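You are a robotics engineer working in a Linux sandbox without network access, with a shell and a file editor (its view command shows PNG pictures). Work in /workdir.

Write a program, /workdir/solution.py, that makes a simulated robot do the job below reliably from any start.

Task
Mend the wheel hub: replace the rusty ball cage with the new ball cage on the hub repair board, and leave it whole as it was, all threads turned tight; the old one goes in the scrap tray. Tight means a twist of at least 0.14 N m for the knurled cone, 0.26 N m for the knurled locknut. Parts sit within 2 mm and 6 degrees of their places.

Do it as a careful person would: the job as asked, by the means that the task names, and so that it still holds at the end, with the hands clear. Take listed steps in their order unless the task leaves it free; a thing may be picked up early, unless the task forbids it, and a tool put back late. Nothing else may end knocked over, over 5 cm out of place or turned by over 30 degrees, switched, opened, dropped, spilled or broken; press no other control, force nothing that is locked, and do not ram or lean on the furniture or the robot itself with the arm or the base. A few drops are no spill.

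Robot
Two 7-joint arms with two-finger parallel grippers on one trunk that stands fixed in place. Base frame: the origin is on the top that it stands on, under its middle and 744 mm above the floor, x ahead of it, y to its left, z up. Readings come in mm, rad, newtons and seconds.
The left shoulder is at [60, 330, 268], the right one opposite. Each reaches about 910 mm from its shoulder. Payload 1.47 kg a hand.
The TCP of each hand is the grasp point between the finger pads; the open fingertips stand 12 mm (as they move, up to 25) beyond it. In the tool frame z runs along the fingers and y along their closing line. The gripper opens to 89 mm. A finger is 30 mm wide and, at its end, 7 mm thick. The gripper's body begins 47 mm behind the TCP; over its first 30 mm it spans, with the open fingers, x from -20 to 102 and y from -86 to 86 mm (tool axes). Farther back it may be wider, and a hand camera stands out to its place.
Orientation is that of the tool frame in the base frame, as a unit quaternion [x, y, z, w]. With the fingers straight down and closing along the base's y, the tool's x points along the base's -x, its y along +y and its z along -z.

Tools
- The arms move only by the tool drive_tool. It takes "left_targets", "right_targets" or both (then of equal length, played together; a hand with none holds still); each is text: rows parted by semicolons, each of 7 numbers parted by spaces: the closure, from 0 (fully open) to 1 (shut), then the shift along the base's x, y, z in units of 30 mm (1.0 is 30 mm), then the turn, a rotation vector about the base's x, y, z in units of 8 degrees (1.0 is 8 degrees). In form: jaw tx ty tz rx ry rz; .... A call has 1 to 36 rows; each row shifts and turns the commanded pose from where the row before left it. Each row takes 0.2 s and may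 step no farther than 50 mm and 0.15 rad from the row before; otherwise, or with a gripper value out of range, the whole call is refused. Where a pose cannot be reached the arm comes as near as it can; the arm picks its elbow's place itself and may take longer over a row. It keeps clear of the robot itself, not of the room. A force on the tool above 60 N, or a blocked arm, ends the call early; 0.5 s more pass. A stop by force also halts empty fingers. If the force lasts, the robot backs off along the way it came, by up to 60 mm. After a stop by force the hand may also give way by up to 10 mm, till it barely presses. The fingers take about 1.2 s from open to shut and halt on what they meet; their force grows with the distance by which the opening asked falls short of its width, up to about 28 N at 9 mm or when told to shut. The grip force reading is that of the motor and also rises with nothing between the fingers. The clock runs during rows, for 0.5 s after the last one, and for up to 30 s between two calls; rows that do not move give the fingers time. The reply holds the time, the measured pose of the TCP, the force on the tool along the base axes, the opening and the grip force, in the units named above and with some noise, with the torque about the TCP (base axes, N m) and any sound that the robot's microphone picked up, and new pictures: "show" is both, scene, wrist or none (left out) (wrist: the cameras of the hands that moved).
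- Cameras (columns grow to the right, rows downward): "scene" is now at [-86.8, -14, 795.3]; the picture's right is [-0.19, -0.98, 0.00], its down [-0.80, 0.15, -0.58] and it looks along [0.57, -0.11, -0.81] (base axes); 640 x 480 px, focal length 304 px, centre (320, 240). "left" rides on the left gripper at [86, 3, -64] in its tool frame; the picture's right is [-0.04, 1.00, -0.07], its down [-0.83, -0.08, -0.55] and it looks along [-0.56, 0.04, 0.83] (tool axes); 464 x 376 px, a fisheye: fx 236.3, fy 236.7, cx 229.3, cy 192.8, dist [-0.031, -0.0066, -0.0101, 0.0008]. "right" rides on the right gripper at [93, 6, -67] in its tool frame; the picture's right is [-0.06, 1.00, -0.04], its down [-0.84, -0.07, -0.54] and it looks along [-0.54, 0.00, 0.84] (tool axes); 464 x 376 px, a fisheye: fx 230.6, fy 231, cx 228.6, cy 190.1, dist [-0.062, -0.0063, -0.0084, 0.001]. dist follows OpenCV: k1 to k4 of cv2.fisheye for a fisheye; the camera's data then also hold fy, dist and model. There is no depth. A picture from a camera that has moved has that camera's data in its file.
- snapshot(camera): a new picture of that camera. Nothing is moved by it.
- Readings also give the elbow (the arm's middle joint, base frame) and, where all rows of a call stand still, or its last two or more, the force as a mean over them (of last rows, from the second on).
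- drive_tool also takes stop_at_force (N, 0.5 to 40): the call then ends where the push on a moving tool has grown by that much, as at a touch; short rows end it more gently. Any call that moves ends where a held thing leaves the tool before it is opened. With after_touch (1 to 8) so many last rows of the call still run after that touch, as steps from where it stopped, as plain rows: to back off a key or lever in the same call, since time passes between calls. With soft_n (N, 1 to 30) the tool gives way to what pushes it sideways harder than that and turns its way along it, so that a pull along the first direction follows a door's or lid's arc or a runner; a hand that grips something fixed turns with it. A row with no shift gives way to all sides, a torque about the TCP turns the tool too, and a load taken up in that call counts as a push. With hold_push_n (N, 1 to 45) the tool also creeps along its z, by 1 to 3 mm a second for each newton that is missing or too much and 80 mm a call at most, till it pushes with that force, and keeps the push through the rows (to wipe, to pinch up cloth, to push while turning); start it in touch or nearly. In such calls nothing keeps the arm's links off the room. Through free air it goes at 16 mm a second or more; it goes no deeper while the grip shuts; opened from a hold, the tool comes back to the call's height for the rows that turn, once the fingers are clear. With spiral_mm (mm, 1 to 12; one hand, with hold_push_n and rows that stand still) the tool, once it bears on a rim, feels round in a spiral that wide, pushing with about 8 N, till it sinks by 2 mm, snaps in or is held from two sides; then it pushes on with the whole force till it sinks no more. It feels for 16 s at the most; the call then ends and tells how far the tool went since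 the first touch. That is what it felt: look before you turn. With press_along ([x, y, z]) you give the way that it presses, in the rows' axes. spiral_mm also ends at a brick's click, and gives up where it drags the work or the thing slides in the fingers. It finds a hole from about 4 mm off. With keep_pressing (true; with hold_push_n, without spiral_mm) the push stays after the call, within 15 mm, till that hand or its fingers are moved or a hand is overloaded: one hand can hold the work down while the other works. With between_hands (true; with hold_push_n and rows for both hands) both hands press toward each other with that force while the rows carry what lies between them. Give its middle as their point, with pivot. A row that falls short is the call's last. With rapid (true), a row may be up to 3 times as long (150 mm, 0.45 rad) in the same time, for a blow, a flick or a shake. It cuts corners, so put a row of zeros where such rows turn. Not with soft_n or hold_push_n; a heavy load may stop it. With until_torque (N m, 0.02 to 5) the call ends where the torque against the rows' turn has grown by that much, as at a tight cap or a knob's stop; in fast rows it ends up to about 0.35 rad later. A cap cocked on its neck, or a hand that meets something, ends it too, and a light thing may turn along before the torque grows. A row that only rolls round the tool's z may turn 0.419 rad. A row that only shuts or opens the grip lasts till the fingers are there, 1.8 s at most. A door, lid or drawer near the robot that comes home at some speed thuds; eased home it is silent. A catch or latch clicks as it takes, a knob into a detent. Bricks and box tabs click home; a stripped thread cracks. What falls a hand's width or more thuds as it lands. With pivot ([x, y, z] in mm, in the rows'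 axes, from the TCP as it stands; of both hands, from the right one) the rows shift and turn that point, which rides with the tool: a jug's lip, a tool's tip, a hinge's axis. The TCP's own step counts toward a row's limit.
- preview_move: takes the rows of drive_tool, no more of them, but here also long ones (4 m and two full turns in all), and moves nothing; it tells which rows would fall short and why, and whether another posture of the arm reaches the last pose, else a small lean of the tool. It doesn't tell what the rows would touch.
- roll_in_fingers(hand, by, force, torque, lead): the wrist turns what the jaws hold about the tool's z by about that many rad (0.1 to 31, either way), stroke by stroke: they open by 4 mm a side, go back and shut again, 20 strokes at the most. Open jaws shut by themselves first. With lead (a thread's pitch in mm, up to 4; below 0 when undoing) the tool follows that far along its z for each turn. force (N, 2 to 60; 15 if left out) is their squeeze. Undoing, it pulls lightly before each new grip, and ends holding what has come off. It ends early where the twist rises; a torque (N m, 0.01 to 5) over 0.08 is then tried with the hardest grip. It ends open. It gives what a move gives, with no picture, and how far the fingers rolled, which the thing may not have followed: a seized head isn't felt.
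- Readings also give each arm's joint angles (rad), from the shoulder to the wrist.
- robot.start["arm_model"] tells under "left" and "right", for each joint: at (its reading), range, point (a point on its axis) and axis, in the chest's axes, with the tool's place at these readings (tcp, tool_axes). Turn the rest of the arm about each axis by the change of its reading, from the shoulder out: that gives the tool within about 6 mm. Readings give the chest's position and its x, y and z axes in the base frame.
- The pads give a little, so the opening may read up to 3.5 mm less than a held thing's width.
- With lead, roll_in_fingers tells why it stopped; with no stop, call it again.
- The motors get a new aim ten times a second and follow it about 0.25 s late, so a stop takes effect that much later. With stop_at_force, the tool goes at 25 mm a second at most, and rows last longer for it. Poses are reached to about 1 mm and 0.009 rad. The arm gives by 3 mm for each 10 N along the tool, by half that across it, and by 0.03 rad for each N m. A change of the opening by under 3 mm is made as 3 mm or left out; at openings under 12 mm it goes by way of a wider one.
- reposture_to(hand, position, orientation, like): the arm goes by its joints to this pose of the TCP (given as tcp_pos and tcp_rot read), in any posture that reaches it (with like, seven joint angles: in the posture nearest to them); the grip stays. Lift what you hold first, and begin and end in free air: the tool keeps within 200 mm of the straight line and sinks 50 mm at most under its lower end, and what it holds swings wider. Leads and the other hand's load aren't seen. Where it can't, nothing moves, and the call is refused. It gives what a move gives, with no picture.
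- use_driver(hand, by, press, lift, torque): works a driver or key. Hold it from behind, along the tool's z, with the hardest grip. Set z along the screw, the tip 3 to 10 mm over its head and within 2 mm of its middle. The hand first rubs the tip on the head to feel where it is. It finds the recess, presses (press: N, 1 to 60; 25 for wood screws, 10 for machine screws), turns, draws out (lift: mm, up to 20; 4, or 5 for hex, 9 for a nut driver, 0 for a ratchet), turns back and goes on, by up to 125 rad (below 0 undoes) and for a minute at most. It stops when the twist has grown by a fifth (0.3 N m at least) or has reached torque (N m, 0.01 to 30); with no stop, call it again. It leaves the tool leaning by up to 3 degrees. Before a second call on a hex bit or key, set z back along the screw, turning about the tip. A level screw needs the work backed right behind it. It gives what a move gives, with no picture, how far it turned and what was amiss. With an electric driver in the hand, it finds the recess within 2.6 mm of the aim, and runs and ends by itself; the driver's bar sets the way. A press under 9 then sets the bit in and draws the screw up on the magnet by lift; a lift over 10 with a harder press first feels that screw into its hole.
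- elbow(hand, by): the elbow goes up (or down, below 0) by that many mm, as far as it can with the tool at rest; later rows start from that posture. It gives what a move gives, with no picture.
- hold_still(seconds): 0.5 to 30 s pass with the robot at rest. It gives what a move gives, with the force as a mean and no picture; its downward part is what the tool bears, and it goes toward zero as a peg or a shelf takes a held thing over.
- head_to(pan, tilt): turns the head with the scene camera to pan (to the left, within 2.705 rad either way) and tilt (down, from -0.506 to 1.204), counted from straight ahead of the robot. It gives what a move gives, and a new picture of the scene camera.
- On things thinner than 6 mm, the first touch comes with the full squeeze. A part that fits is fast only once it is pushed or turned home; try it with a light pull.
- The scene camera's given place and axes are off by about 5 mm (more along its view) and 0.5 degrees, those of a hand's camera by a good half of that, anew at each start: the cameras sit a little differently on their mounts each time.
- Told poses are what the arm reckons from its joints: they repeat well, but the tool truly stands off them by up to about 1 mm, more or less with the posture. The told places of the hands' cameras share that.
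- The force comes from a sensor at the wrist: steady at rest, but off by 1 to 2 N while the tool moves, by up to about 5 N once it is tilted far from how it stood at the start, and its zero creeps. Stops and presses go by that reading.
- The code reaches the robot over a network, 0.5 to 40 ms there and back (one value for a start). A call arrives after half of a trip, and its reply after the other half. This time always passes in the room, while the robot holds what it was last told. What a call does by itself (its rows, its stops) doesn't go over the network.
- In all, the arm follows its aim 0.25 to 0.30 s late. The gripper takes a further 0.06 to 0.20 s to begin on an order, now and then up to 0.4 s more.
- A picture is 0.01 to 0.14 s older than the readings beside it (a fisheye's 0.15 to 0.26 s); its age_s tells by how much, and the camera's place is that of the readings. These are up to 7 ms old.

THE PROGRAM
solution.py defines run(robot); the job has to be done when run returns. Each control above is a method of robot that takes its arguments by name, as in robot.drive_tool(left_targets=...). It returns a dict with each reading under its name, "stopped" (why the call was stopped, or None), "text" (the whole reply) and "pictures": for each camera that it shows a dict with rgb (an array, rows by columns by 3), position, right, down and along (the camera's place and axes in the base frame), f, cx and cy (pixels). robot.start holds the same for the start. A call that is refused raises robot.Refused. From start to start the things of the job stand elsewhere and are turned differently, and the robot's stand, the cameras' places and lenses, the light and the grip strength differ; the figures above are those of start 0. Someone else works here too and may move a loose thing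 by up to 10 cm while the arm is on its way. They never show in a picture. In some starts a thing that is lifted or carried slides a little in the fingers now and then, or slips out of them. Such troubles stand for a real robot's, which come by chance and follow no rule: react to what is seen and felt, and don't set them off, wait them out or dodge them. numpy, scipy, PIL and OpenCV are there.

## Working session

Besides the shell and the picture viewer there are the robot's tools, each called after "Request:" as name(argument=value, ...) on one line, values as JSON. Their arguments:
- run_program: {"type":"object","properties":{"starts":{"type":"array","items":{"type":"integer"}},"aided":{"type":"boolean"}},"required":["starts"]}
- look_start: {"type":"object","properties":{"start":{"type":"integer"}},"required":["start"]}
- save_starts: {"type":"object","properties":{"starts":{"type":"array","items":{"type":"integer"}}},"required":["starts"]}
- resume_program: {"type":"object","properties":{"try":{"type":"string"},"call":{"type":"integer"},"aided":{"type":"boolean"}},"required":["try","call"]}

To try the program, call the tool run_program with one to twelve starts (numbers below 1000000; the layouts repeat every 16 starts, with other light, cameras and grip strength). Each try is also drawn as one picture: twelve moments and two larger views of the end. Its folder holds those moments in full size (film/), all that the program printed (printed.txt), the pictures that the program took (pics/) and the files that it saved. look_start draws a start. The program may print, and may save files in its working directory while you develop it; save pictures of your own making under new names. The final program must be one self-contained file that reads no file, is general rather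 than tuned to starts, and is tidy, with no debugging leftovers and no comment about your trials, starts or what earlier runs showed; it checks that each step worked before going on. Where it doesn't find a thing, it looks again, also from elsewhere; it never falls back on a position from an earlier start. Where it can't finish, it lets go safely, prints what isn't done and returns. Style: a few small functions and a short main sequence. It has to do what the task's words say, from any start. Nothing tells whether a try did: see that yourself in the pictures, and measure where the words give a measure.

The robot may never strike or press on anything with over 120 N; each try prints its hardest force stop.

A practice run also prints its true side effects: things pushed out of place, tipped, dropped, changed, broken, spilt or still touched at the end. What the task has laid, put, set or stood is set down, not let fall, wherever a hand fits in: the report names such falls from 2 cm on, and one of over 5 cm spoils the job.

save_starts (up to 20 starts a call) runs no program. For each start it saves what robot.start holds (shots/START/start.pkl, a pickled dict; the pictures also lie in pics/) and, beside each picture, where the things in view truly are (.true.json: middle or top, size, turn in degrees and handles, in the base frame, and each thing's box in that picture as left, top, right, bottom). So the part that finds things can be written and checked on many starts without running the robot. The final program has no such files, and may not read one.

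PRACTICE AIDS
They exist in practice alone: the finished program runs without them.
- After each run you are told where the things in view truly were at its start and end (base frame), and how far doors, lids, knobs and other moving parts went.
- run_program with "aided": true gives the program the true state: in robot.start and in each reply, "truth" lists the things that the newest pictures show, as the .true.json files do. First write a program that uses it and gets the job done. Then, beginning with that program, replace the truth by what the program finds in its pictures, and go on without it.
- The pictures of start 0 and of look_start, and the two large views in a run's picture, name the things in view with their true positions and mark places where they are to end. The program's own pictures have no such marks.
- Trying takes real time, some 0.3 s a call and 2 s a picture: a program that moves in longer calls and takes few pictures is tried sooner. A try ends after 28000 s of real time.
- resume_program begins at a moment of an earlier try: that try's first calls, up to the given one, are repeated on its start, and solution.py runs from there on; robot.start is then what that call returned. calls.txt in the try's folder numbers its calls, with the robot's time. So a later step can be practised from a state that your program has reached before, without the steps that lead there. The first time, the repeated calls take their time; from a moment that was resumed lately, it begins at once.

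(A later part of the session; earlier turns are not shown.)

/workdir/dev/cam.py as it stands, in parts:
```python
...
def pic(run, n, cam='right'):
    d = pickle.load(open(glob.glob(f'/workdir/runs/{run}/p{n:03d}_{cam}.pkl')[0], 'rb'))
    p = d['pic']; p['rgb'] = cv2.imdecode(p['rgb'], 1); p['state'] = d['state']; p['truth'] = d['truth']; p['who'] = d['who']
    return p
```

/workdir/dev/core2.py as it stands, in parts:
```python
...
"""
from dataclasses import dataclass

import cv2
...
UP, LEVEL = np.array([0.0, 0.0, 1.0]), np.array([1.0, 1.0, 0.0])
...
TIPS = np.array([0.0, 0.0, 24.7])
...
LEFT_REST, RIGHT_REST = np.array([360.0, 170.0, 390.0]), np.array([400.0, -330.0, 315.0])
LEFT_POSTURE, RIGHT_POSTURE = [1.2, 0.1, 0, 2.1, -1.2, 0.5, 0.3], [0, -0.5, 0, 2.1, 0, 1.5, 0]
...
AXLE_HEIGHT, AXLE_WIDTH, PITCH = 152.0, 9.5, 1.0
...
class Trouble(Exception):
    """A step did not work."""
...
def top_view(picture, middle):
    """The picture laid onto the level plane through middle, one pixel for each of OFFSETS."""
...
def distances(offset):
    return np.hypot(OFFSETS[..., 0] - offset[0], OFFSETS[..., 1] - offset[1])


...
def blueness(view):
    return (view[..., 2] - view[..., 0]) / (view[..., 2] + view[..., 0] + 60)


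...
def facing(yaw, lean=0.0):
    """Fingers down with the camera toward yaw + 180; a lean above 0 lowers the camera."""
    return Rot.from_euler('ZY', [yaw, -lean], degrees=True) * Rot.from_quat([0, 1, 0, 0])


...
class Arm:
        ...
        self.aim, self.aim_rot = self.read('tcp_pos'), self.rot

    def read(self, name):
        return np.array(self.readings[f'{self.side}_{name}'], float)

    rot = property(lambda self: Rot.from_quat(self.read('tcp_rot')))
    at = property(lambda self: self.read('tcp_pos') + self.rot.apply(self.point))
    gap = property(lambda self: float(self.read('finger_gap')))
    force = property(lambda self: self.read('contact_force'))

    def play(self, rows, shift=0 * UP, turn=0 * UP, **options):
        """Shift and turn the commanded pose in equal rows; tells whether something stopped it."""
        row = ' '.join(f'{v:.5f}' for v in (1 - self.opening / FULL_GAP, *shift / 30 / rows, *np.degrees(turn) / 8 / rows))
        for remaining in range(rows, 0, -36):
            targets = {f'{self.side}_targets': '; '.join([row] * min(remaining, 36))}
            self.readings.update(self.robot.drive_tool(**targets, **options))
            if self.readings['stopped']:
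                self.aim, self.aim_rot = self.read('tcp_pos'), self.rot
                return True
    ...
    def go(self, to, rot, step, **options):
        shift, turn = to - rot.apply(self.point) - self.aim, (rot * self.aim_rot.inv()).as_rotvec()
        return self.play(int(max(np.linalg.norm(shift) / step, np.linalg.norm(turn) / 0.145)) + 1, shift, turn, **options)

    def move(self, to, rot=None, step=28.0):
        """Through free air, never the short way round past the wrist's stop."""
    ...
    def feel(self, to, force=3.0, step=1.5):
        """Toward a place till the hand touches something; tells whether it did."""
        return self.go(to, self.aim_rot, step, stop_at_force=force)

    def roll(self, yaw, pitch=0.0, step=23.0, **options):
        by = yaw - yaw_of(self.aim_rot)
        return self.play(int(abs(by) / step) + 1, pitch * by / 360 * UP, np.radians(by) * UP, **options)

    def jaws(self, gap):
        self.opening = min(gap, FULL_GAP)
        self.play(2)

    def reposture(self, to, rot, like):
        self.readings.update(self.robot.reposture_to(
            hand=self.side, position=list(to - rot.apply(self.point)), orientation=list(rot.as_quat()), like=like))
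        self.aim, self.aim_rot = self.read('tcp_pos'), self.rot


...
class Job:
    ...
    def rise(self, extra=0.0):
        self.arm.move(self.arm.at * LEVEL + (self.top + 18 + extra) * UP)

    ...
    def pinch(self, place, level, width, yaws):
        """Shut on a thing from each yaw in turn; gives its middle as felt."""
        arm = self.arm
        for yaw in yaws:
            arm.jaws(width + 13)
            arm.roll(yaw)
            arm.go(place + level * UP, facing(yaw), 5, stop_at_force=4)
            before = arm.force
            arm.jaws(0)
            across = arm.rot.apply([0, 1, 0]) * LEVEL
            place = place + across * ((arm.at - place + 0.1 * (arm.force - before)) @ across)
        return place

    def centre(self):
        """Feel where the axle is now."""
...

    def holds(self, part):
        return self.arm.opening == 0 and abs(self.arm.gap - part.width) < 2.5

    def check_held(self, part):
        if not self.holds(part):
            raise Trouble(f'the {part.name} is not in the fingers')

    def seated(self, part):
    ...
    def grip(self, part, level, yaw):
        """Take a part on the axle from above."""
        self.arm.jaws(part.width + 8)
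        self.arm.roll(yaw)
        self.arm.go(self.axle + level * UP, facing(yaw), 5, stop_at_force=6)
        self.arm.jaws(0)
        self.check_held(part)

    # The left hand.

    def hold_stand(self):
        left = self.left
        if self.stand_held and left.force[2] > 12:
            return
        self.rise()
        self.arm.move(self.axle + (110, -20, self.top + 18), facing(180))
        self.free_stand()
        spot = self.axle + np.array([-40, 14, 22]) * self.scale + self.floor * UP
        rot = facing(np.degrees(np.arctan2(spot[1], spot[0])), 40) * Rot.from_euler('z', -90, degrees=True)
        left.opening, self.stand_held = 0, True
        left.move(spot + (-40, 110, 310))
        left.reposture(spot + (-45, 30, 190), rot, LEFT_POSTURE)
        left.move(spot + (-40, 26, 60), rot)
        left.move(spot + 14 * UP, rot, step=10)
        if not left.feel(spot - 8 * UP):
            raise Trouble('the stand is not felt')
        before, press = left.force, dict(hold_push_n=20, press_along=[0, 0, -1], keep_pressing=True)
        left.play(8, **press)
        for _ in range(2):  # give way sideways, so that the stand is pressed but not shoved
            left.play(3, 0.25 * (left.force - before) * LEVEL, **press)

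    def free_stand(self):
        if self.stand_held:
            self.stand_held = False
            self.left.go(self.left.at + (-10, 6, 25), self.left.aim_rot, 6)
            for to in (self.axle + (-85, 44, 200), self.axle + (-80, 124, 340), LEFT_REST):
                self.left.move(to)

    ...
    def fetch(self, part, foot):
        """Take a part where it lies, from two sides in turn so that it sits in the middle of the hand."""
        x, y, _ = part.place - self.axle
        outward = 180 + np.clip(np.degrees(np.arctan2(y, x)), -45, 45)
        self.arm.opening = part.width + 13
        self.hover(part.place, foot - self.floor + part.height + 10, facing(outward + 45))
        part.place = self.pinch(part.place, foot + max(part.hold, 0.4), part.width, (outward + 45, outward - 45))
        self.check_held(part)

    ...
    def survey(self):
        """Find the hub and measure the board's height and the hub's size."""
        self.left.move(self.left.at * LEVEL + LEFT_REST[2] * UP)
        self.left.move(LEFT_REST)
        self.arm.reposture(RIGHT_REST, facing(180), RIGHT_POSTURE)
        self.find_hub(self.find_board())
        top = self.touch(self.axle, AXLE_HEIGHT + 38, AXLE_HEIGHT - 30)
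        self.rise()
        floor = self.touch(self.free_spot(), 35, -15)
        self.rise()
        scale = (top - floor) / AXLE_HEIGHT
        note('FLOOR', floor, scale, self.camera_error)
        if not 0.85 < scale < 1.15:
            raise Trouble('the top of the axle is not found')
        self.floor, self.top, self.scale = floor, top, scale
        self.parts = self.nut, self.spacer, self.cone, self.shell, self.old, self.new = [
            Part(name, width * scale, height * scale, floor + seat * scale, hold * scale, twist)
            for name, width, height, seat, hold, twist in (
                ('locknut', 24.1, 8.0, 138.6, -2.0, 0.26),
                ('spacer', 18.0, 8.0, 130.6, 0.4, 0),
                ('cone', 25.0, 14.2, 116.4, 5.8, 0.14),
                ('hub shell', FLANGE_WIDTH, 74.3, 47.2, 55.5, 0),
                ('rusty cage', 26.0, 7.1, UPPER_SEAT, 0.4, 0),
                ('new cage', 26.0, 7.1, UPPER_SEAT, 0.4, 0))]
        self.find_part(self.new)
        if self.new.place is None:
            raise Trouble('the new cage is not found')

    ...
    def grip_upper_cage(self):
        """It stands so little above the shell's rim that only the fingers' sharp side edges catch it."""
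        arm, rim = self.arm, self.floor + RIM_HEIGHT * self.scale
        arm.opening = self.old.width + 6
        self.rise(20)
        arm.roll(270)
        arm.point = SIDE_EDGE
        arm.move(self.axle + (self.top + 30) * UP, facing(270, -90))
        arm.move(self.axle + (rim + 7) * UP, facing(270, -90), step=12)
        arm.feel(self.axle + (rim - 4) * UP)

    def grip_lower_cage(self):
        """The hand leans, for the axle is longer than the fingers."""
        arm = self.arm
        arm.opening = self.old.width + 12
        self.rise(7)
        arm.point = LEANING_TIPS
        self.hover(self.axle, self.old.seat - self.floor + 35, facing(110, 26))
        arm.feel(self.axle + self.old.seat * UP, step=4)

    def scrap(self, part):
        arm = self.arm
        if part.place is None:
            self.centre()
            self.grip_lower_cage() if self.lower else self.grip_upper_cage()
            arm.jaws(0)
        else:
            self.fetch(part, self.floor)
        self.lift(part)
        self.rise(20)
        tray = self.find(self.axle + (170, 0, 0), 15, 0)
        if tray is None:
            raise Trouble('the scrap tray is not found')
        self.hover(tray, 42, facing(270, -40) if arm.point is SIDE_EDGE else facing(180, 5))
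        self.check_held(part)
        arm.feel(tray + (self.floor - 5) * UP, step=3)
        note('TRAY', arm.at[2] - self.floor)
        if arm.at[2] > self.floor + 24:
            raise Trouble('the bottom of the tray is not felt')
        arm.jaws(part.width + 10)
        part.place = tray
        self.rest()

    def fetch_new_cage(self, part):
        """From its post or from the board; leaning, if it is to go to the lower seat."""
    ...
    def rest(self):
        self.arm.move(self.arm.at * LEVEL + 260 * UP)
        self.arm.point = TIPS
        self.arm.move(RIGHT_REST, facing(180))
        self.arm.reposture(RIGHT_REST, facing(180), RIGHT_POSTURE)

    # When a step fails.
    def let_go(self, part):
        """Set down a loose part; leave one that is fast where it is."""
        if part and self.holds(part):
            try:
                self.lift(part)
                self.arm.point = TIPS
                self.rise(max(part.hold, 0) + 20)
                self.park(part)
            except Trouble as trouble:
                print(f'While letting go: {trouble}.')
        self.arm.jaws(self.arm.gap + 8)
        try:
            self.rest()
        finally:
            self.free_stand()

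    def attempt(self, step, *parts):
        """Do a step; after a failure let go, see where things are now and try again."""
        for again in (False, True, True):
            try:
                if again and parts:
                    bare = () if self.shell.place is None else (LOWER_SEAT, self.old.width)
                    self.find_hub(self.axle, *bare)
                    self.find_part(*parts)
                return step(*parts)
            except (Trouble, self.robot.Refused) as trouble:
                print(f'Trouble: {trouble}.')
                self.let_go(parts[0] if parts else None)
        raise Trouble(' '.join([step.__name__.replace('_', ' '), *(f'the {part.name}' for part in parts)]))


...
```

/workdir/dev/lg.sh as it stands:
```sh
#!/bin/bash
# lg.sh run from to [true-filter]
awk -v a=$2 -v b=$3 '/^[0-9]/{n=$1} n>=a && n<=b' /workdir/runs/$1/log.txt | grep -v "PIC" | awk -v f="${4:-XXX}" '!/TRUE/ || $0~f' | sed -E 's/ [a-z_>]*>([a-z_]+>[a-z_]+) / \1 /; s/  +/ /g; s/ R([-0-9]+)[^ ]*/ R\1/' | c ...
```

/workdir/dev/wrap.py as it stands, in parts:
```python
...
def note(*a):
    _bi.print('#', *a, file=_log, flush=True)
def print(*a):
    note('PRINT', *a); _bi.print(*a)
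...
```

View /tmp/m.png

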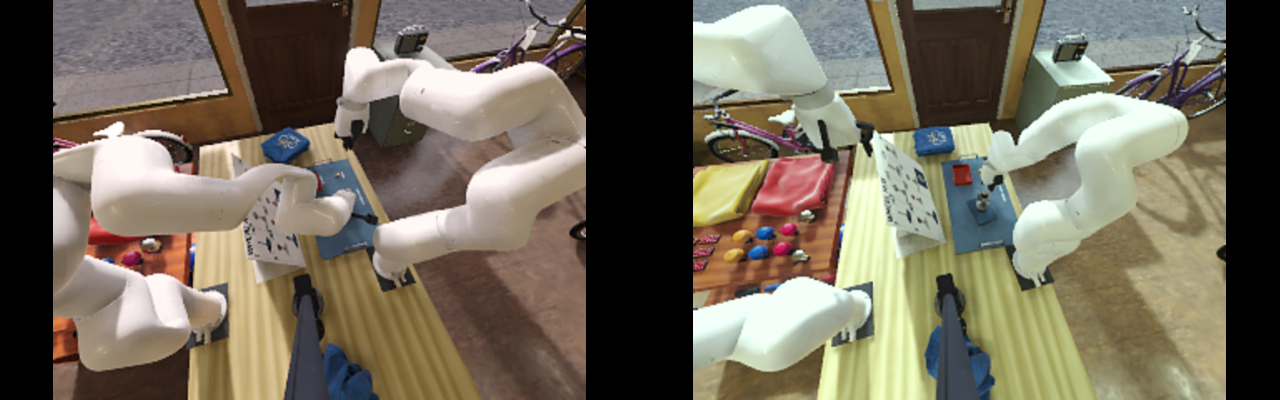

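```bash
cd /workdir && grep -n -A24 "def hold_stand" dev/core1.py; grep -n -A8 "def free_stand\|def release_stand" dev/core1.py; ls runs | tr '\n' ' '; for s in 013_start17 013_start8; do grep "LEFT" runs/$s/log.txt | head -8 | cut -c1-130; done
```

```text
166:    def hold_stand(self):
167-        left = self.left
168-        self.arm.move(self.axle + [110, -20, self.top + 18])
169-        spot = self.axle + np.array([-40, 14, 22]) * self.k + self.floor * UP
170-        rot = facing(np.degrees(np.arctan2(spot[1], spot[0])), 40) * Rot.from_euler('z', -90, degrees=True)
171-        left.opening = 0
172-        left.move(np.array([spot[0] - 40, spot[1] + 110, 340]))
173-        left.reply = self.robot.reposture_to(hand='left', position=list(spot + [-45, 30, 190] - rot.apply(TIPS)), orientation=list(rot.as_quat()), like=[1.2, 0.1, 0, 2.1, -1.2, 0.5, 0.3])
174-        left.sync()
175-        note('LEFT', left.at - spot, left.read('joint angles'), left.read('elbow'))
176-        left.move(spot + [-40, 26, 60], rot, step=25)
177-        left.move(spot + 14 * UP, rot, step=10)
178-        left.feel(spot - 8 * UP)
179-        before = left.force
180-        press = dict(hold_push_n=20, press_along=[0, 0, -1], keep_pressing=True)
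181-        left.stay(8, **press)
182-        for _ in range(2):
183-            left.play(0.25 * (left.force - before) * [1, 1, 0], np.zeros(3), 3, **press)
184-        note('LEFT', left.at - spot, left.read('joint angles'), left.read('elbow'))
185-        self.robot.snapshot(camera='left')
186-
187-    def pinch(self, place, level, width, yaws, slack=16):
188-        arm = self.arm
189-        for yaw in yaws:
190-            arm.jaws(width + slack)
002_start0 003_start0 004_start1 004_start10 004_start12 004_start13 004_start15 004_start2 004_start3 004_start4 004_start5 004_start6 004_start7 004_start8 005_start3 005_start8 006_start3 007_start3 008_start3 008_start8 009_start12 009_start13 009_start2 009_start3 009_start8 009_start9 010_start2 011_start2 012_start0 012_start1 012_start13 012_start18 012_start3 012_start4 012_start6 012_start7 013_start0 013_start1 013_start10 013_start11 013_start13 013_start14 013_start15 013_start17 013_start34 013_start5 013_start6 013_start8 014_start1 014_start34 014_start6 015_start2 015_start34 015_start50 016_start16 016_start17 016_start20 016_start22 016_start24 016_start31 1 1s move LEFT 389.9,-38.3,405 R0,0,-0.1 F-0.3,0,0.2 T0.01 g88.9/0.1  
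2 3s move LEFT 360,100.4,414.2 R0.1,-0.1,-0.2 F0.2,0.1,-0.1 T-0.01 g88.9/0  
5 10s hold_stand>move LEFT 243.4,-114.3,365.6 R0.2,-0.2,-0.2 F0,-0.2,0.3 T0.01 g0/22.4  
6 13s hold_stand reposture_to LEFT 226.1,-184.1,238.7 R51.4,-0,-39.9 F0,-0.3,-0.3 T0.03 g0/22.2  
# LEFT [-44.15  30.96 190.19] [ 1.2  -0.04  0.15  2.26 -0.9   0.53 -0.19] [ 67.  291.  563.1]
7 16s hold_stand>move LEFT 229.5,-189.9,108 R51.4,-0,-39.9 F-0.2,-0.4,-0.7 T0.05 g0/22.4  
8 18s hold_stand>move LEFT 269.2,-215.2,62.5 R51.6,-0.1,-39.9 F0,-0.2,-0.3 T0.02 g0/22.4  
9 21s hold_stand>feel>move LEFT 269.4,-216,49.1 R51.6,-0.1,-39.9 F0,-0.6,-0.3 T0.05 g0/22.8 saf=3.0 row 12 (left hand): TOUCH
1 1s move LEFT 319.1,-28.3,404.8 R0,0,0 F0.1,0.1,0 T0 g88.9/0  
2 3s move LEFT 359.8,100.1,414.4 R0,0,-0.1 F0.2,0.2,-0.1 T0 g88.9/0  
5 10s hold_stand>move LEFT 240.3,-128.3,365.3 R-0.2,0,0.1 F-0.1,0.1,0 T0 g0/17.6  
6 13s hold_stand reposture_to LEFT 223.3,-198.2,241.9 R49.5,0.2,-40 F-0.6,0.4,0.6 T0.01 g0/16.8  
# LEFT [-45.03  30.54 190.53] [ 0.99 -0.02  0.36  2.23 -0.89  0.51 -0.23] [ 69.1 283.  561.8]
7 15s hold_stand>move LEFT 223.9,-199.6,224.6 R49.6,0.1,-40 F-0.7,0.4,0.6 T0.01 g0/17.5  
8 18s hold_stand>move LEFT 267.3,-228.5,77.9 R49.5,0.1,-40.1 F-1.1,0.4,0.8 T0.04 g0/17.4  
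9 23s hold_stand>feel>move LEFT 267.3,-228.1,52 R49.6,0,-39.9 F-0.7,0.4,1 T0.02 g0/17.9 saf=3.0 row 21 (left hand): TOUCH
```

```bash
cd /workdir && for s in 016_start20 016_start22 016_start31; do echo == $s; grep FLOOR runs/$s/log.txt; n=$(grep -m1 "grip_upper_cage>feel" runs/$s/log.txt | cut -d' ' -f1); dev/lg.sh $s $((n-1)) $((n+3)) "cage|shell" 150; done; grep -h "TRUE.*\(cage\|shell\)" runs/016_start20/log.txt | head -5
```

```text
== 016_start20
# FLOOR 9.900049399901196 1.0092105263157893 [0. 2. 0.]
226 350s grip_upper_cage>move 350.1,-206.7,151.9 R-89 F0.2,-0.3,-0.2 T0.05 g32.1/0.1 
227 352s grip_upper_cage>feel 350.4,-207.2,145.3 R-90 F0.2,-0.4,0.6 T0.06 g32.1/0.1 saf=3.0 row 8: TOUCH
228 358s scrap>jaws 350.4,-207.2,145.4 R-90 F0.1,-0.2,0.3 T0.06 g28.8/27.5 
 TRUE hub shell 349 -199 95 yaw -8.0 tilt 1
 TRUE rusty ball cage 349 -199 130 yaw -9.0 tilt 1
229 360s lift>feel 349.8,-207,188.6 R-89 F0.1,-0.3,-0.4 T0.03 g0/21.5 saf=8 
 TRUE hub shell 350 -199 95 yaw 4.0 tilt 0
 TRUE rusty ball cage 351 -199 130 yaw -11.0 tilt 0
230 361s rise>move 349.6,-207.3,200.4 R-90 F0,0.1,-0.3 T0.02 g0/21.4 
# PRINT Trouble: the rusty cage is not in the fingers.
== 016_start22
# FLOOR 5.600197597431237 0.964472709226776 [-3.5 -0.5  0. ]
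232 355s grip_upper_cage>move 323.9,-215.2,142.2 R-89 F-0.4,0.6,0.2 T-0.07 g30.8/0.1 
233 357s grip_upper_cage>feel 323.3,-214.8,136.2 R-90 F-0.5,0.2,0.8 T-0.12 g30.8/0.4 saf=3.0 row 7: TOUCH
 TRUE hub shell 323 -206 87 yaw 16.0 tilt 0
234 359s scrap>jaws 323.2,-214.8,136.3 R-90 F-0.5,0.3,0.4 T-0.1 g24.8/28.3 
235 361s lift>feel 323.5,-215.3,177.8 R-90 F-0.7,0.1,0 T-0.11 g24.8/27.5 saf=8 
 TRUE rusty ball cage 324 -207 161 yaw 16.0 tilt 0
236 362s rise>move 323.9,-215.6,189.1 R-90 F-0.7,0.2,0.1 T-0.11 g24.8/27.6 
 TRUE rusty ball cage 324 -207 173 yaw 16.0 tilt 0
== 016_start31
# FLOOR 3.500246997777019 1.0684200776390538 [-2. -2.  0.]
251 393s grip_upper_cage>move 323.1,-229.6,152.8 R89 F-1.2,1.4,0.3 T-0.15 g33.4/0.1 
252 395s grip_upper_cage>feel 322.4,-229.3,146.4 R135 F-1.2,1,0.8 T-0.16 g33.4/0.6 saf=3.0 row 7: TOUCH
253 397s scrap>jaws 322.4,-229.3,146.8 R-90 F-1.2,1.4,2.5 T-0.15 g27.4/27.9 
 TRUE rusty ball cage 322 -222 130 yaw 10.0 tilt 0
254 399s lift>feel 322.7,-229.7,191.2 R-90 F-1.3,1.4,-0.2 T-0.17 g27.4/28 saf=8 
 TRUE rusty ball cage 323 -222 174 yaw 10.0 tilt 0
255 400s rise>move 323.1,-230.1,203.6 R-90 F-1.3,1.5,-0.3 T-0.18 g27.4/28.5 
 TRUE rusty ball cage 323 -223 186 yaw 10.0 tilt 0
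    TRUE hub shell 350 -197 95 yaw -7.0 tilt 0
    TRUE ball cage 567 -210 25 yaw 4.0 tilt 0
    TRUE rusty ball cage 350 -197 130 yaw -7.0 tilt 0
    TRUE ball cage 567 -211 25 yaw 4.0 tilt 0
    TRUE hub shell 350 -198 95 yaw -7.0 tilt 0
```

```bash
cd /workdir && cp dev/core2.py dev/core2_v16.py && python - <<'E'
import re
s=open('dev/core2.py').read()
def rep(a,b,n=1):
    global s
    assert s.count(a)==n,(a,s.count(a))
    s=s.replace(a,b)
rep("""        left.move(spot + (-40, 110, 310))
        left.reposture(spot + (-45, 30, 190), rot, LEFT_POSTURE)
        left.move(spot + (-40, 26, 60), rot)
""","""        left.move(spot + (-20, 110, 310))
        left.reposture(spot + (-10, 70, 190), rot, LEFT_POSTURE)
        left.move(spot + (-8, 35, 60), rot)
""")
rep("""            self.left.go(self.left.at + (-10, 6, 25), self.left.aim_rot, 6)
            for to in (self.axle + (-85, 44, 200), self.axle + (-80, 124, 340), LEFT_REST):
""","""            self.left.go(self.left.at + (-4, 14, 25), self.left.aim_rot, 6)
            for to in (self.axle + (-50, 84, 215), self.axle + (-60, 124, 340), LEFT_REST):
""")
rep('''    def holds(self, part):
        return self.arm.opening == 0 and abs(self.arm.gap - part.width) < 2.5

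    def check_held(self, part):
        if not self.holds(part):
            raise Trouble(f'the {part.name} is not in the fingers')
''','''    def fits(self, part):
        return -3 < self.arm.gap - part.width < 1.3

    def check_grip(self, part):
        if not self.fits(part):
            self.arm.jaws(part.width + 8)
            raise Trouble(f'the fingers do not get hold of the {part.name}')

    def check_held(self, part):
        if not self.arm.loaded:
            raise Trouble(f'the {part.name} has left the fingers')
''')
rep("""    force = property(lambda self: self.read('contact_force'))
""","""    force = property(lambda self: self.read('contact_force'))
    loaded = property(lambda self: self.opening == 0 and self.gap > AXLE_WIDTH + 3)
""")
rep("""        self.arm.jaws(0)
        self.check_held(part)

    # The left""","""        self.arm.jaws(0)
        self.check_grip(part)

    # The left""")
rep("""(outward + 45, outward - 45))
        self.check_held(part)""","""(outward + 45, outward - 45))
        self.check_grip(part)""")
rep("""        arm.feel(self.axle + (rim - 4) * UP)
""","""        arm.feel(self.axle + (rim - 4) * UP)
        for shift in (0.3, 0.5, 0.5, -1.4):
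            arm.jaws(self.old.width + 6)
            arm.play(1, shift * UP)
            arm.jaws(0)
            if self.fits(self.old):
                break
""")
rep("""        arm.feel(self.axle + self.old.seat * UP, step=4)
""","""        arm.feel(self.axle + self.old.seat * UP, step=4)
        arm.jaws(0)
""")
rep("""self.grip_upper_cage()
            arm.jaws(0)
""","""self.grip_upper_cage()
            self.check_grip(part)
""")
rep("""            arm.jaws(0)
            arm.point = arm.rot""","""            arm.jaws(0)
            self.check_grip(part)
            arm.point = arm.rot""")
rep("if part and self.holds(part):","if part and self.arm.loaded:")
open('dev/core2.py','w').write(s)
E
cat > dev/x_left.py <<'E'

def run(robot):
    job = Job(robot)
    job.attempt(job.survey)
    job.hold_stand()
    note('HOLD', job.left.at - job.axle, job.left.read('joint angles'))
    job.centre()
    job.arm.roll(15); job.arm.roll(285)
    job.rise()
    job.arm.move(job.axle + (240, 0, job.top + 18), facing(180))
    left = job.left
    left.go(left.at + (-4, 14, 25), left.aim_rot, 6)
    out = []
    for to in (left.at, job.axle + (-48, 49, 90), job.axle + (-49, 66, 150), job.axle + (-50, 84, 215), job.axle + (-55, 104, 280), job.axle + (-60, 124, 340)):
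        left.move(to)
        r = robot.preview_move(left_targets='; '.join(['1 -0.133 -0.1 0 0 0 0'] * 16))
        note('PREVIEW', left.at, r['text'][:400])
    left.move(LEFT_REST)
    job.stand_held = False
    job.hold_stand()
    job.free_stand()
    print('ok')
E
cat dev/core2.py dev/x_left.py dev/wrap.py > solution.py; python -c "import solution" ; rm -f log.txt; grep -h "AXLE" runs/016_start16/log.txt | cut -c1-130
```

```text
# AXLE [ 346.19 -233.97    0.  ] [-0.1  -0.02  0.  ] [ 0.15 -0.55  0.16  2.67  0.1   1.02  0.24] [-1.4  3.5 20.1]
# AXLE [ 346.53 -234.96    0.  ] [ 0.34 -0.99  0.  ] [ 0.15 -0.55  0.16  2.67  0.1   1.02  0.24] [-0.4  2.  20.3]
# AXLE [ 346.54 -235.23    0.  ] [ 0.   -0.27  0.  ] [ 0.16 -0.55  0.15  2.67  0.1   1.02  0.24] [-0.4  1.5 19.8]
# AXLE [ 346.91 -235.4     0.  ] [ 0.37 -0.17  0.  ] [-0.01 -0.56  0.31  2.67  0.2   1.03  0.15] [0.2 0.3 0.1]
# AXLE [ 346.38 -234.82    0.  ] [-0.53  0.58  0.  ] [ 0.02 -0.56  0.29  2.67  0.18  1.03  0.17] [0.3 0.4 0.5]
# AXLE [ 346.7  -235.24    0.  ] [ 0.33 -0.42  0.  ] [ 0.12 -0.55  0.19  2.67  0.12  1.02  0.22] [0.4 0.2 0.3]
# AXLE [ 346.37 -235.01    0.  ] [-0.33  0.23  0.  ] [ 0.49 -0.54 -0.16  2.67 -0.1   1.02  0.41] [0.3 0.1 0.5]
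# AXLE [ 346.69 -235.47    0.  ] [ 0.32 -0.46  0.  ] [ 0.73 -0.59 -0.39  2.66 -0.25  1.04  0.53] [-1.7  3.  20. ]
# AXLE [ 347.15 -236.26    0.  ] [ 0.46 -0.79  0.  ] [ 2.32  1.01 -2.18  2.61  0.79  1.35 -0.38] [-0.4  1.  19. ]
# AXLE [ 347.33 -236.06    0.  ] [0.18 0.2  0.  ] [ 2.34  0.98 -2.19  2.61  0.77  1.33 -0.36] [-0.2  0.6 19.2]
```

Request:
run_program(starts=[17,24,12,14], aided=true)

```text
start 17: the program ran to its end; ended at 125 s after 84 calls; force stops 0; side effects: none; picture: runs/017_start17/film.png
truly, at the start (base frame, mm): ball cage middle [510.0, -259.0, 22.0], turned 1.0 degrees; hub shell middle [319.0, -238.0, 92.0], turned -13.0 degrees; ball cage middle [319.0, -238.0, 126.0], turned -13.0 degrees; knurled cone middle [319.0, -238.0, 132.0], turned -13.0 degrees; knurled locknut middle [319.0, -238.0, 151.0], turned -13.0 degrees; overhaul scrap top [497.0, -127.0, 13.0], turned 166.0 degrees; wheel hub leaflet middle [319.0, 87.0, 129.0], turned 4.0 degrees; axle stand middle [319.0, -238.0, 84.0], turned -13.0 degrees; scrap tray middle [497.0, -127.0, 23.0], turned 166.0 degrees; hub repair board middle [369.0, -217.0, 20.0], turned 1.0 degrees
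truly, at the end (base frame, mm): ball cage middle [510.0, -259.0, 22.0], turned 1.0 degrees; hub shell middle [320.0, -240.0, 92.0], turned -13.0 degrees; ball cage middle [320.0, -240.0, 126.0], turned -13.0 degrees; axle spacer middle [320.0, -240.0, 143.0], turned -13.0 degrees; knurled cone middle [320.0, -240.0, 132.0], turned -13.0 degrees; knurled locknut middle [320.0, -240.0, 151.0], turned -13.0 degrees; overhaul scrap top [497.0, -127.0, 13.0], turned 166.0 degrees; axle stand middle [320.0, -240.0, 84.0], turned -13.0 degrees; hub repair board middle [369.0, -218.0, 20.0], turned 1.0 degrees; scrap tray middle [497.0, -127.0, 23.0], turned 166.0 degrees; wheel hub leaflet middle [319.0, 87.0, 129.0], turned 4.0 degrees; folded blue t-shirt middle [751.0, -48.0, 46.0]; folded blue t-shirt middle [754.0, -53.0, 26.0]; folded blue t-shirt middle [755.0, -45.0, 6.0]
ok

start 24: the program ran to its end; ended at 125 s after 84 calls; force stops 0; side effects: none; picture: runs/017_start24/film.png
truly, at the start (base frame, mm): ball cage middle [507.0, -309.0, 22.0], turned -5.0 degrees; hub shell middle [323.0, -254.0, 97.0], turned 1.0 degrees; ball cage middle [323.0, -254.0, 134.0], turned 1.0 degrees; axle spacer middle [323.0, -254.0, 152.0], turned 1.0 degrees; knurled cone middle [323.0, -254.0, 140.0], turned 1.0 degrees; knurled locknut middle [323.0, -254.0, 160.0], turned 1.0 degrees; overhaul scrap top [513.0, -226.0, 13.0], turned -178.0 degrees; wheel hub leaflet middle [408.0, 77.0, 129.0], turned -5.0 degrees; axle stand middle [323.0, -254.0, 90.0], turned 1.0 degrees; scrap tray middle [513.0, -226.0, 24.0], turned -178.0 degrees; hub repair board middle [373.0, -253.0, 20.0], turned -5.0 degrees
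truly, at the end (base frame, mm): ball cage middle [507.0, -310.0, 22.0], turned -5.0 degrees; hub shell middle [323.0, -255.0, 97.0], turned 1.0 degrees; ball cage middle [323.0, -255.0, 134.0], turned 1.0 degrees; axle spacer middle [323.0, -255.0, 152.0], turned 1.0 degrees; knurled cone middle [323.0, -255.0, 140.0], turned 1.0 degrees; knurled locknut middle [323.0, -255.0, 160.0], turned 1.0 degrees; overhaul scrap top [513.0, -227.0, 13.0], turned -178.0 degrees; scrap tray middle [513.0, -227.0, 24.0], turned -178.0 degrees; axle stand middle [323.0, -255.0, 90.0], turned 1.0 degrees; hub repair board middle [373.0, -254.0, 20.0], turned -5.0 degrees; wheel hub leaflet middle [408.0, 77.0, 129.0], turned -5.0 degrees; folded blue t-shirt middle [770.0, -122.0, 47.0]; folded blue t-shirt middle [771.0, -127.0, 27.0]; folded blue t-shirt middle [774.0, -119.0, 7.0]; bicycle bell middle [253.0, 428.0, 43.0], turned 43.0 degrees
ok

start 12: the program ran to its end; ended at 125 s after 84 calls; force stops 0; side effects: none; picture: runs/017_start12/film.png
truly, at the start (base frame, mm): hub shell middle [290.0, -219.0, 85.0], turned -4.0 degrees; ball cage middle [531.0, -230.0, 20.0], turned 21.0 degrees; knurled cone middle [290.0, -219.0, 123.0], turned 74.0 degrees; knurled locknut middle [290.0, -219.0, 140.0], turned -4.0 degrees; rusty ball cage middle [290.0, -219.0, 117.0], turned -4.0 degrees; overhaul scrap top [437.0, -114.0, 11.0], turned -13.0 degrees; wheel hub leaflet middle [369.0, 74.0, 132.0], turned 3.0 degrees; axle stand middle [290.0, -219.0, 78.0], turned -4.0 degrees; hub repair board middle [385.0, -192.0, 19.0], turned 3.0 degrees; scrap tray middle [437.0, -114.0, 22.0], turned -13.0 degrees
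truly, at the end (base frame, mm): hub shell middle [291.0, -220.0, 85.0], turned -4.0 degrees; ball cage middle [531.0, -231.0, 20.0], turned 22.0 degrees; axle spacer middle [291.0, -220.0, 133.0], turned -4.0 degrees; knurled cone middle [291.0, -220.0, 123.0], turned 74.0 degrees; knurled locknut middle [291.0, -220.0, 140.0], turned -4.0 degrees; rusty ball cage middle [291.0, -220.0, 117.0], turned -4.0 degrees; overhaul scrap top [437.0, -114.0, 11.0], turned -13.0 degrees; hub repair board middle [385.0, -193.0, 19.0], turned 3.0 degrees; axle stand middle [291.0, -220.0, 78.0], turned -4.0 degrees; scrap tray middle [437.0, -114.0, 22.0], turned -13.0 degrees; wheel hub leaflet middle [369.0, 74.0, 132.0], turned 3.0 degrees
ok

start 14: the program ran to its end; ended at 126 s after 84 calls; force stops 0; side effects: none; picture: runs/017_start14/film.png
truly, at the start (base frame, mm): hub shell middle [319.0, -221.0, 86.0], turned -17.0 degrees; ball cage middle [546.0, -244.0, 20.0], turned 167.0 degrees; axle spacer middle [319.0, -221.0, 134.0], turned -17.0 degrees; knurled cone middle [319.0, -221.0, 124.0], turned 125.0 degrees; knurled locknut middle [319.0, -221.0, 142.0], turned -71.0 degrees; rusty ball cage middle [319.0, -221.0, 119.0], turned -17.0 degrees; overhaul scrap top [554.0, -135.0, 11.0], turned 104.0 degrees; wheel hub leaflet middle [425.0, 81.0, 125.0], turned 9.0 degrees; scrap tray middle [554.0, -135.0, 22.0], turned 104.0 degrees; hub repair board middle [412.0, -202.0, 18.0], turned 0.0 degrees; axle stand middle [319.0, -221.0, 79.0], turned -17.0 degrees; folded blue t-shirt middle [824.0, -56.0, 46.0]
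truly, at the end (base frame, mm): hub shell middle [319.0, -221.0, 86.0], turned -17.0 degrees; ball cage middle [546.0, -245.0, 20.0], turned 167.0 degrees; axle spacer middle [319.0, -221.0, 134.0], turned -17.0 degrees; knurled cone middle [319.0, -221.0, 124.0], turned 125.0 degrees; knurled locknut middle [319.0, -221.0, 142.0], turned -71.0 degrees; rusty ball cage middle [319.0, -221.0, 119.0], turned -17.0 degrees; overhaul scrap top [554.0, -136.0, 11.0], turned 104.0 degrees; hub repair board middle [412.0, -202.0, 18.0], turned 0.0 degrees; axle stand middle [319.0, -221.0, 79.0], turned -17.0 degrees; scrap tray middle [554.0, -136.0, 22.0], turned 104.0 degrees; wheel hub leaflet middle [425.0, 81.0, 125.0], turned 9.0 degrees
ok
```

```bash
cd /workdir && for s in 17 24 12 14; do grep -A1 -E "PREVIEW|HOLD" runs/017_start$s/log.txt | grep -v "^[0-9]\|^--" | cut -c1-220; done | head -40
```

```text
# HOLD [-38.9   12.47  31.69] [ 1.19  0.48  0.04  2.07 -1.7   0.37  0.57]
# PREVIEW [ 274.81 -206.26   48.54] left hand would fall short: row 13, 14, 15, 16 (row 13: the arm would meet the robot's body; short by 5.0 mm and 0.0 rad; no clear posture reaches the last pose from here; it does with
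# PREVIEW [ 271.31 -189.36   89.74] left hand would fall short: row 15, 16 (row 15: the arm would meet the other arm; short by 4.0 mm and 0.0 rad; no clear posture reaches the last pose from here; it does with the tool t
# PREVIEW [ 270.68 -172.34  149.61] left hand would fall short: row 15, 16 (row 15: the arm would meet the other arm; short by 5.0 mm and 0.0 rad; no clear posture reaches the last pose from here; it does with the tool t
# PREVIEW [ 269.7  -154.96  214.73] left hand would fall short: row 14, 15, 16 (row 14: the arm would meet the other arm; short by 5.0 mm and 0.0 rad; no clear posture reaches the last pose from here; it does with the to
# PREVIEW [ 264.55 -134.5   279.33] left hand would fall short: row 12, 13, 14, 15, 16 (row 12: the arm would meet the other arm; short by 5.0 mm and 0.0 rad; no clear posture reaches the last pose from here; it does wit
# PREVIEW [ 260.05 -115.2   339.93] every row is in reach
# HOLD [-42.4   13.95  33.03] [ 1.2   0.51  0.04  2.03 -1.69  0.36  0.53]
# PREVIEW [ 275.03 -221.94   49.91] left hand would fall short: row 11, 12, 13, 14, 15, 16 (row 11: the arm would meet the robot's body; short by 5.0 mm and 0.0 rad; no clear posture reaches the last pose from here; it d
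# PREVIEW [ 274.5  -205.37   89.01] left hand would fall short: row 13, 14, 15, 16 (row 13: the arm would meet the other arm; short by 4.0 mm and 0.0 rad; no clear posture reaches the last pose from here; it does with th
# PREVIEW [ 273.3  -188.87  149.11] left hand would fall short: row 14, 15, 16 (row 14: the arm would meet the other arm; short by 5.0 mm and 0.0 rad; no clear posture reaches the last pose from here; it does with the to
# PREVIEW [ 271.7  -170.17  214.91] left hand would fall short: row 14, 15, 16 (row 14: the arm would meet the other arm; short by 5.0 mm and 0.0 rad; no clear posture reaches the last pose from here; it does with the to
# PREVIEW [ 267.5  -150.77  280.01] left hand would fall short: row 10, 11, 12, 13, 14, 15, 16 (row 10: the arm would meet the other arm; short by 5.0 mm and 0.0 rad; no clear posture reaches the last pose from here; it 
# PREVIEW [ 262.01 -130.46  339.31] every row is in reach
# HOLD [-37.44  12.65  28.22] [ 1.16  0.43  0.13  2.16 -1.76  0.43  0.65]
# PREVIEW [ 247.79 -188.94   47.17] left hand would fall short: row 14, 15, 16 (row 14: the arm would meet the robot's body; short by 5.0 mm and 0.0 rad; no clear posture reaches the last pose from here; it does with the
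# PREVIEW [ 242.87 -170.15   89.17] every row is in reach
# PREVIEW [ 241.98 -151.94  149.17] left hand would fall short: row 13, 14, 15, 16 (row 13: the arm would meet the other arm; short by 3.0 mm and 0.0 rad; no clear posture reaches the last pose from here; it does with th
# PREVIEW [ 240.24 -134.86  214.35] left hand would fall short: row 12, 13, 14, 15, 16 (row 12: the arm would meet the other arm; short by 3.0 mm and 0.0 rad; no clear posture reaches the last pose from here; it does wit
# PREVIEW [ 235.95 -115.71  280.08] left hand would fall short: row 15, 16 (row 15: the arm would meet the other arm; short by 5.0 mm and 0.0 rad; no clear posture reaches the last pose from here; it does with the tool t
# PREVIEW [231.45 -95.11 339.88] every row is in reach
# HOLD [-37.88  12.74  29.01] [ 1.18  0.45  0.06  2.12 -1.72  0.4   0.62]
# PREVIEW [ 275.58 -189.01   46.27] left hand would fall short: row 15, 16 (row 15: the arm would meet the robot's body; short by 5.0 mm and 0.0 rad; no clear posture reaches the last pose from here; it does with the too
# PREVIEW [ 271.3  -170.73   89.4 ] every row is in reach
# PREVIEW [ 270.58 -154.51  149.07] every row is in reach
# PREVIEW [ 268.78 -135.81  214.57] left hand would fall short: row 16 (row 16: the arm would meet the other arm; short by 4.0 mm and 0.0 rad; no clear posture reaches the last pose from here; it does with the tool turne
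# PREVIEW [ 264.7  -116.13  280.2 ] left hand would fall short: row 14, 15, 16 (row 14: the arm would meet the other arm; short by 3.0 mm and 0.0 rad; no clear posture reaches the last pose from here; it does with the to
# PREVIEW [259.4  -95.93 340.3 ] every row is in reach
```

```bash
cd /workdir && python - <<'E'
s=open('dev/core2.py').read()
def rep(a,b,n=1):
    global s
    assert s.count(a)==n,(a,s.count(a))
    s=s.replace(a,b)
rep("from dataclasses import dataclass\n","from contextlib import suppress\nfrom dataclasses import dataclass\n")
rep("""        self.arm.move(self.arm.at * LEVEL + 260 * UP)
        self.arm.point = TIPS
        self.arm.move(RIGHT_REST, facing(180))
        self.arm.reposture(RIGHT_REST, facing(180), RIGHT_POSTURE)
""","""        self.arm.move(self.arm.at * LEVEL + max(self.arm.at[2], 260) * UP)
        self.arm.point = TIPS
        self.arm.move(RIGHT_REST, facing(180))
        with suppress(self.robot.Refused):
            self.arm.reposture(RIGHT_REST, facing(180), RIGHT_POSTURE)
""")
rep("""        self.arm.reposture(RIGHT_REST, facing(180), RIGHT_POSTURE)
        self.find_hub""","""        self.find_hub""")
rep("""        part.place = tray
        self.rest()
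""","""        part.place = tray
""")
rep("""            try:
                if again and parts:""","""            try:
                self.rest()
                if again and parts:""")
open('dev/core2.py','w').write(s)
E
grep -h -B1 "LOOK" runs/016_start{16,22,31}/log.txt | grep -v "^--" | paste - - | cut -c1-150 | grep put_on; cat dev/vt.py | head -30; cat dev/cam.py
```

```text
296 PIC right put_on>find_part>find>look>look_down>view	# LOOK 28 0.98 [ 546.29 -259.95    0.  ]
341 PIC right put_on>find_part>find>look>look_down>view	# LOOK 56 0.89 [ 316.  -132.5    0. ]
391 PIC right put_on>find_part>find>look>look_down>view	# LOOK 27 0.78 [ 452.65 -243.7     0.  ]
475 PIC right put_on>find_part>find>look>look_down>view	# LOOK 19 1.0 [ 487.45 -319.4     0.  ]
515 PIC right put_on>find_part>find>look>look_down>view	# LOOK 26 0.93 [ 438.2 -292.4    0. ]
265 PIC right put_on>find_part>find>look>look_down>view	# LOOK 25 0.98 [ 524.64 -239.26    0.  ]
320 PIC right put_on>find_part>find>look>look_down>view	# LOOK 24 0.77 [ 426.7 -175.     0. ]
404 PIC right put_on>find_part>find>look>look_down>view	# LOOK 17 0.99 [ 433.1  -222.55    0.  ]
444 PIC right put_on>find_part>find>look>look_down>view	# LOOK 23 0.89 [ 414.05 -266.65    0.  ]
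284 PIC right put_on>find_part>find>look>look_down>view	# LOOK 28 0.98 [ 546.18 -290.2     0.  ]
339 PIC right put_on>find_part>find>look>look_down>view	# LOOK 27 0.74 [ 429.3  -243.05    0.  ]
423 PIC right put_on>find_part>find>look>look_down>view	# LOOK 19 1.0 [ 457.1 -284.     0. ]
463 PIC right put_on>find_part>find>look>look_down>view	# LOOK 26 0.94 [ 408.25 -291.      0.  ]
import sys; sys.path.insert(0,'dev')
from cam import pic, load, pickle, glob
import core2 as C, numpy as np, cv2, json, re
np.set_printoptions(suppress=True, precision=2)
for s in range(0):
    d=pickle.load(open(f'shots/{s}/start.pkl','rb')); p=d['pictures']['scene']
    m=np.array(p['position'])-np.array(p['along'])*p['position'][2]/p['along'][2]; b=C.board_mask(C.top_view(p,m))
    print(s,b.sum()//1000,np.round(m+C.OFFSETS[b].mean(0))[:2],end='; ')
print()
def det(p,t,z,w):
    c=np.array([*t['centre'][:2],z]); v=C.top_view(p,c); sc=(C.disc_score(v,w) if w else C.tray_score(v))*C.board_mask(v); d=C.distances((0,0))
    a=sc*(d<20); o=sc*(d>(60 if not w else 30))
    return '%.2f/%.2f%s'%(a.max(),o.max(),C.OFFSETS[C.best(o)][:2].astype(int) if o.max()>.65 else '')
for s in [1,2,3,4,5,6,7,8,10,12,13,15]:
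    out=[]
    for n in ('ov0','ov1'):
        try: p,d=load(f'runs/004_start{s}/{n}.pkl')
        except Exception: continue
        T=d['truth']
        for t in T:
            if t['name']=='hub shell': out.append('H'+det(p,t,115,52))
            if 0 and t['name']=='scrap tray': out.append('T'+det(p,t,22,0))
            if t['name']=='ball cage' and t['centre'][2]<40: out.append('C'+det(p,t,15,26))
    print(s,*sorted(out))
for r in ['009_start3','009_start12','009_start13','009_start8','009_start9']:
    L=open(f'runs/{r}/log.txt').read(); out=[]
    p=pic(r,int(re.search(r'(\d+) PIC right picture',L).group(1)))
    for t in p['truth']:
        if t['name'] in('knurled cone','knurled locknut','axle spacer'): out.append(t['name'][-4:]+det(p,t,t['centre'][2]+4,t['size'][0]))
        if 'cage' in t['name'] and t['centre'][2]>100: out.append('%s %.2f'%(t['name'],C.redness(C.top_view(p,np.array(t['centre'])+[0,0,2]))))
import numpy as np, cv2, pickle, json, glob
from scipy.spatial.transform import Rotation as Rot
np.set_printoptions(suppress=True, precision=2, linewidth=200)
def project(pic, P):
    P = np.asarray(P, float)
    q = (P - pic['position']) @ np.array([pic['right'], pic['down'], pic['along']]).T
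    if pic.get('model') == 'fisheye':
        r = np.hypot(q[..., 0], q[..., 1]) + 1e-9
        t = np.arctan2(r, q[..., 2]); k = pic['dist']
        s = t * (1 + k[0] * t**2 + k[1] * t**4 + k[2] * t**6 + k[3] * t**8) / r
    else: s = 1 / q[..., 2]
    return np.stack([pic['cx'] + pic['f'] * s * q[..., 0], pic['cy'] + pic.get('fy', pic['f']) * s * q[..., 1]], -1)
def sample(pic, P):
    uv = project(pic, P).astype(np.float32)
    return cv2.remap(pic['rgb'], uv[..., 0], uv[..., 1], cv2.INTER_CUBIC)
def load(f):
    d = pickle.load(open(f, 'rb')); return list(d['pictures'].values())[0], d
def pic(run, n, cam='right'):
    d = pickle.load(open(glob.glob(f'/workdir/runs/{run}/p{n:03d}_{cam}.pkl')[0], 'rb'))
    p = d['pic']; p['rgb'] = cv2.imdecode(p['rgb'], 1); p['state'] = d['state']; p['truth'] = d['truth']; p['who'] = d['who']
    return p
```

```bash
cd /workdir && cat > /tmp/v.py <<'E'
import sys; sys.path.insert(0,'dev')
from cam import *
import core2 as C
ims=[];bs=[]
for r,n,c in (('016_start16',391,(452.65,-243.7,24)),('016_start22',320,(426.7,-175,20)),('016_start31',339,(429.3,-243,19)),('016_start22',444,(414,-266.6,13)),('016_start16',341,(316,-132.5,85))):
    p=pic(r,n); v=C.top_view(p,np.array(c)); 
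    ims.append(cv2.resize(v[260:341,260:341],None,fx=3,fy=3,interpolation=cv2.INTER_CUBIC))
    b=C.blueness(v); bs.append(cv2.resize(np.dstack([b[260:341,260:341]*500+60]*3),None,fx=3,fy=3))
    d=C.distances((0,0)); print([ (v[(d>=a)&(d<a+2)].mean(0).round().astype(int).tolist(), round(float(b[(d>=a)&(d<a+2)].mean()),2)) for a in (4,9,13,19,24)])
cv2.imwrite('/tmp/m.png',np.clip(np.vstack([np.hstack(ims),np.hstack(bs)]),0,255)[...,::-1].astype(np.uint8))
E
python /tmp/v.py
```

```text
[([23, 23, 24], 0.01), ([38, 43, 50], 0.07), ([53, 68, 87], 0.16), ([76, 104, 134], 0.21), ([81, 111, 142], 0.22)]
[([25, 27, 29], 0.03), ([41, 51, 64], 0.12), ([55, 77, 104], 0.21), ([66, 94, 129], 0.24), ([73, 103, 140], 0.24)]
[([25, 25, 25], 0.0), ([40, 44, 51], 0.06), ([57, 73, 93], 0.17), ([73, 99, 130], 0.22), ([76, 102, 134], 0.22)]
[([96, 101, 101], 0.02), ([107, 122, 131], 0.08), ([86, 114, 142], 0.2), ([91, 128, 168], 0.24), ([99, 138, 178], 0.23)]
[([48, 42, 36], -0.06), ([106, 92, 72], -0.14), ([128, 110, 79], -0.19), ([123, 107, 78], -0.17), ([112, 104, 90], -0.07)]
```

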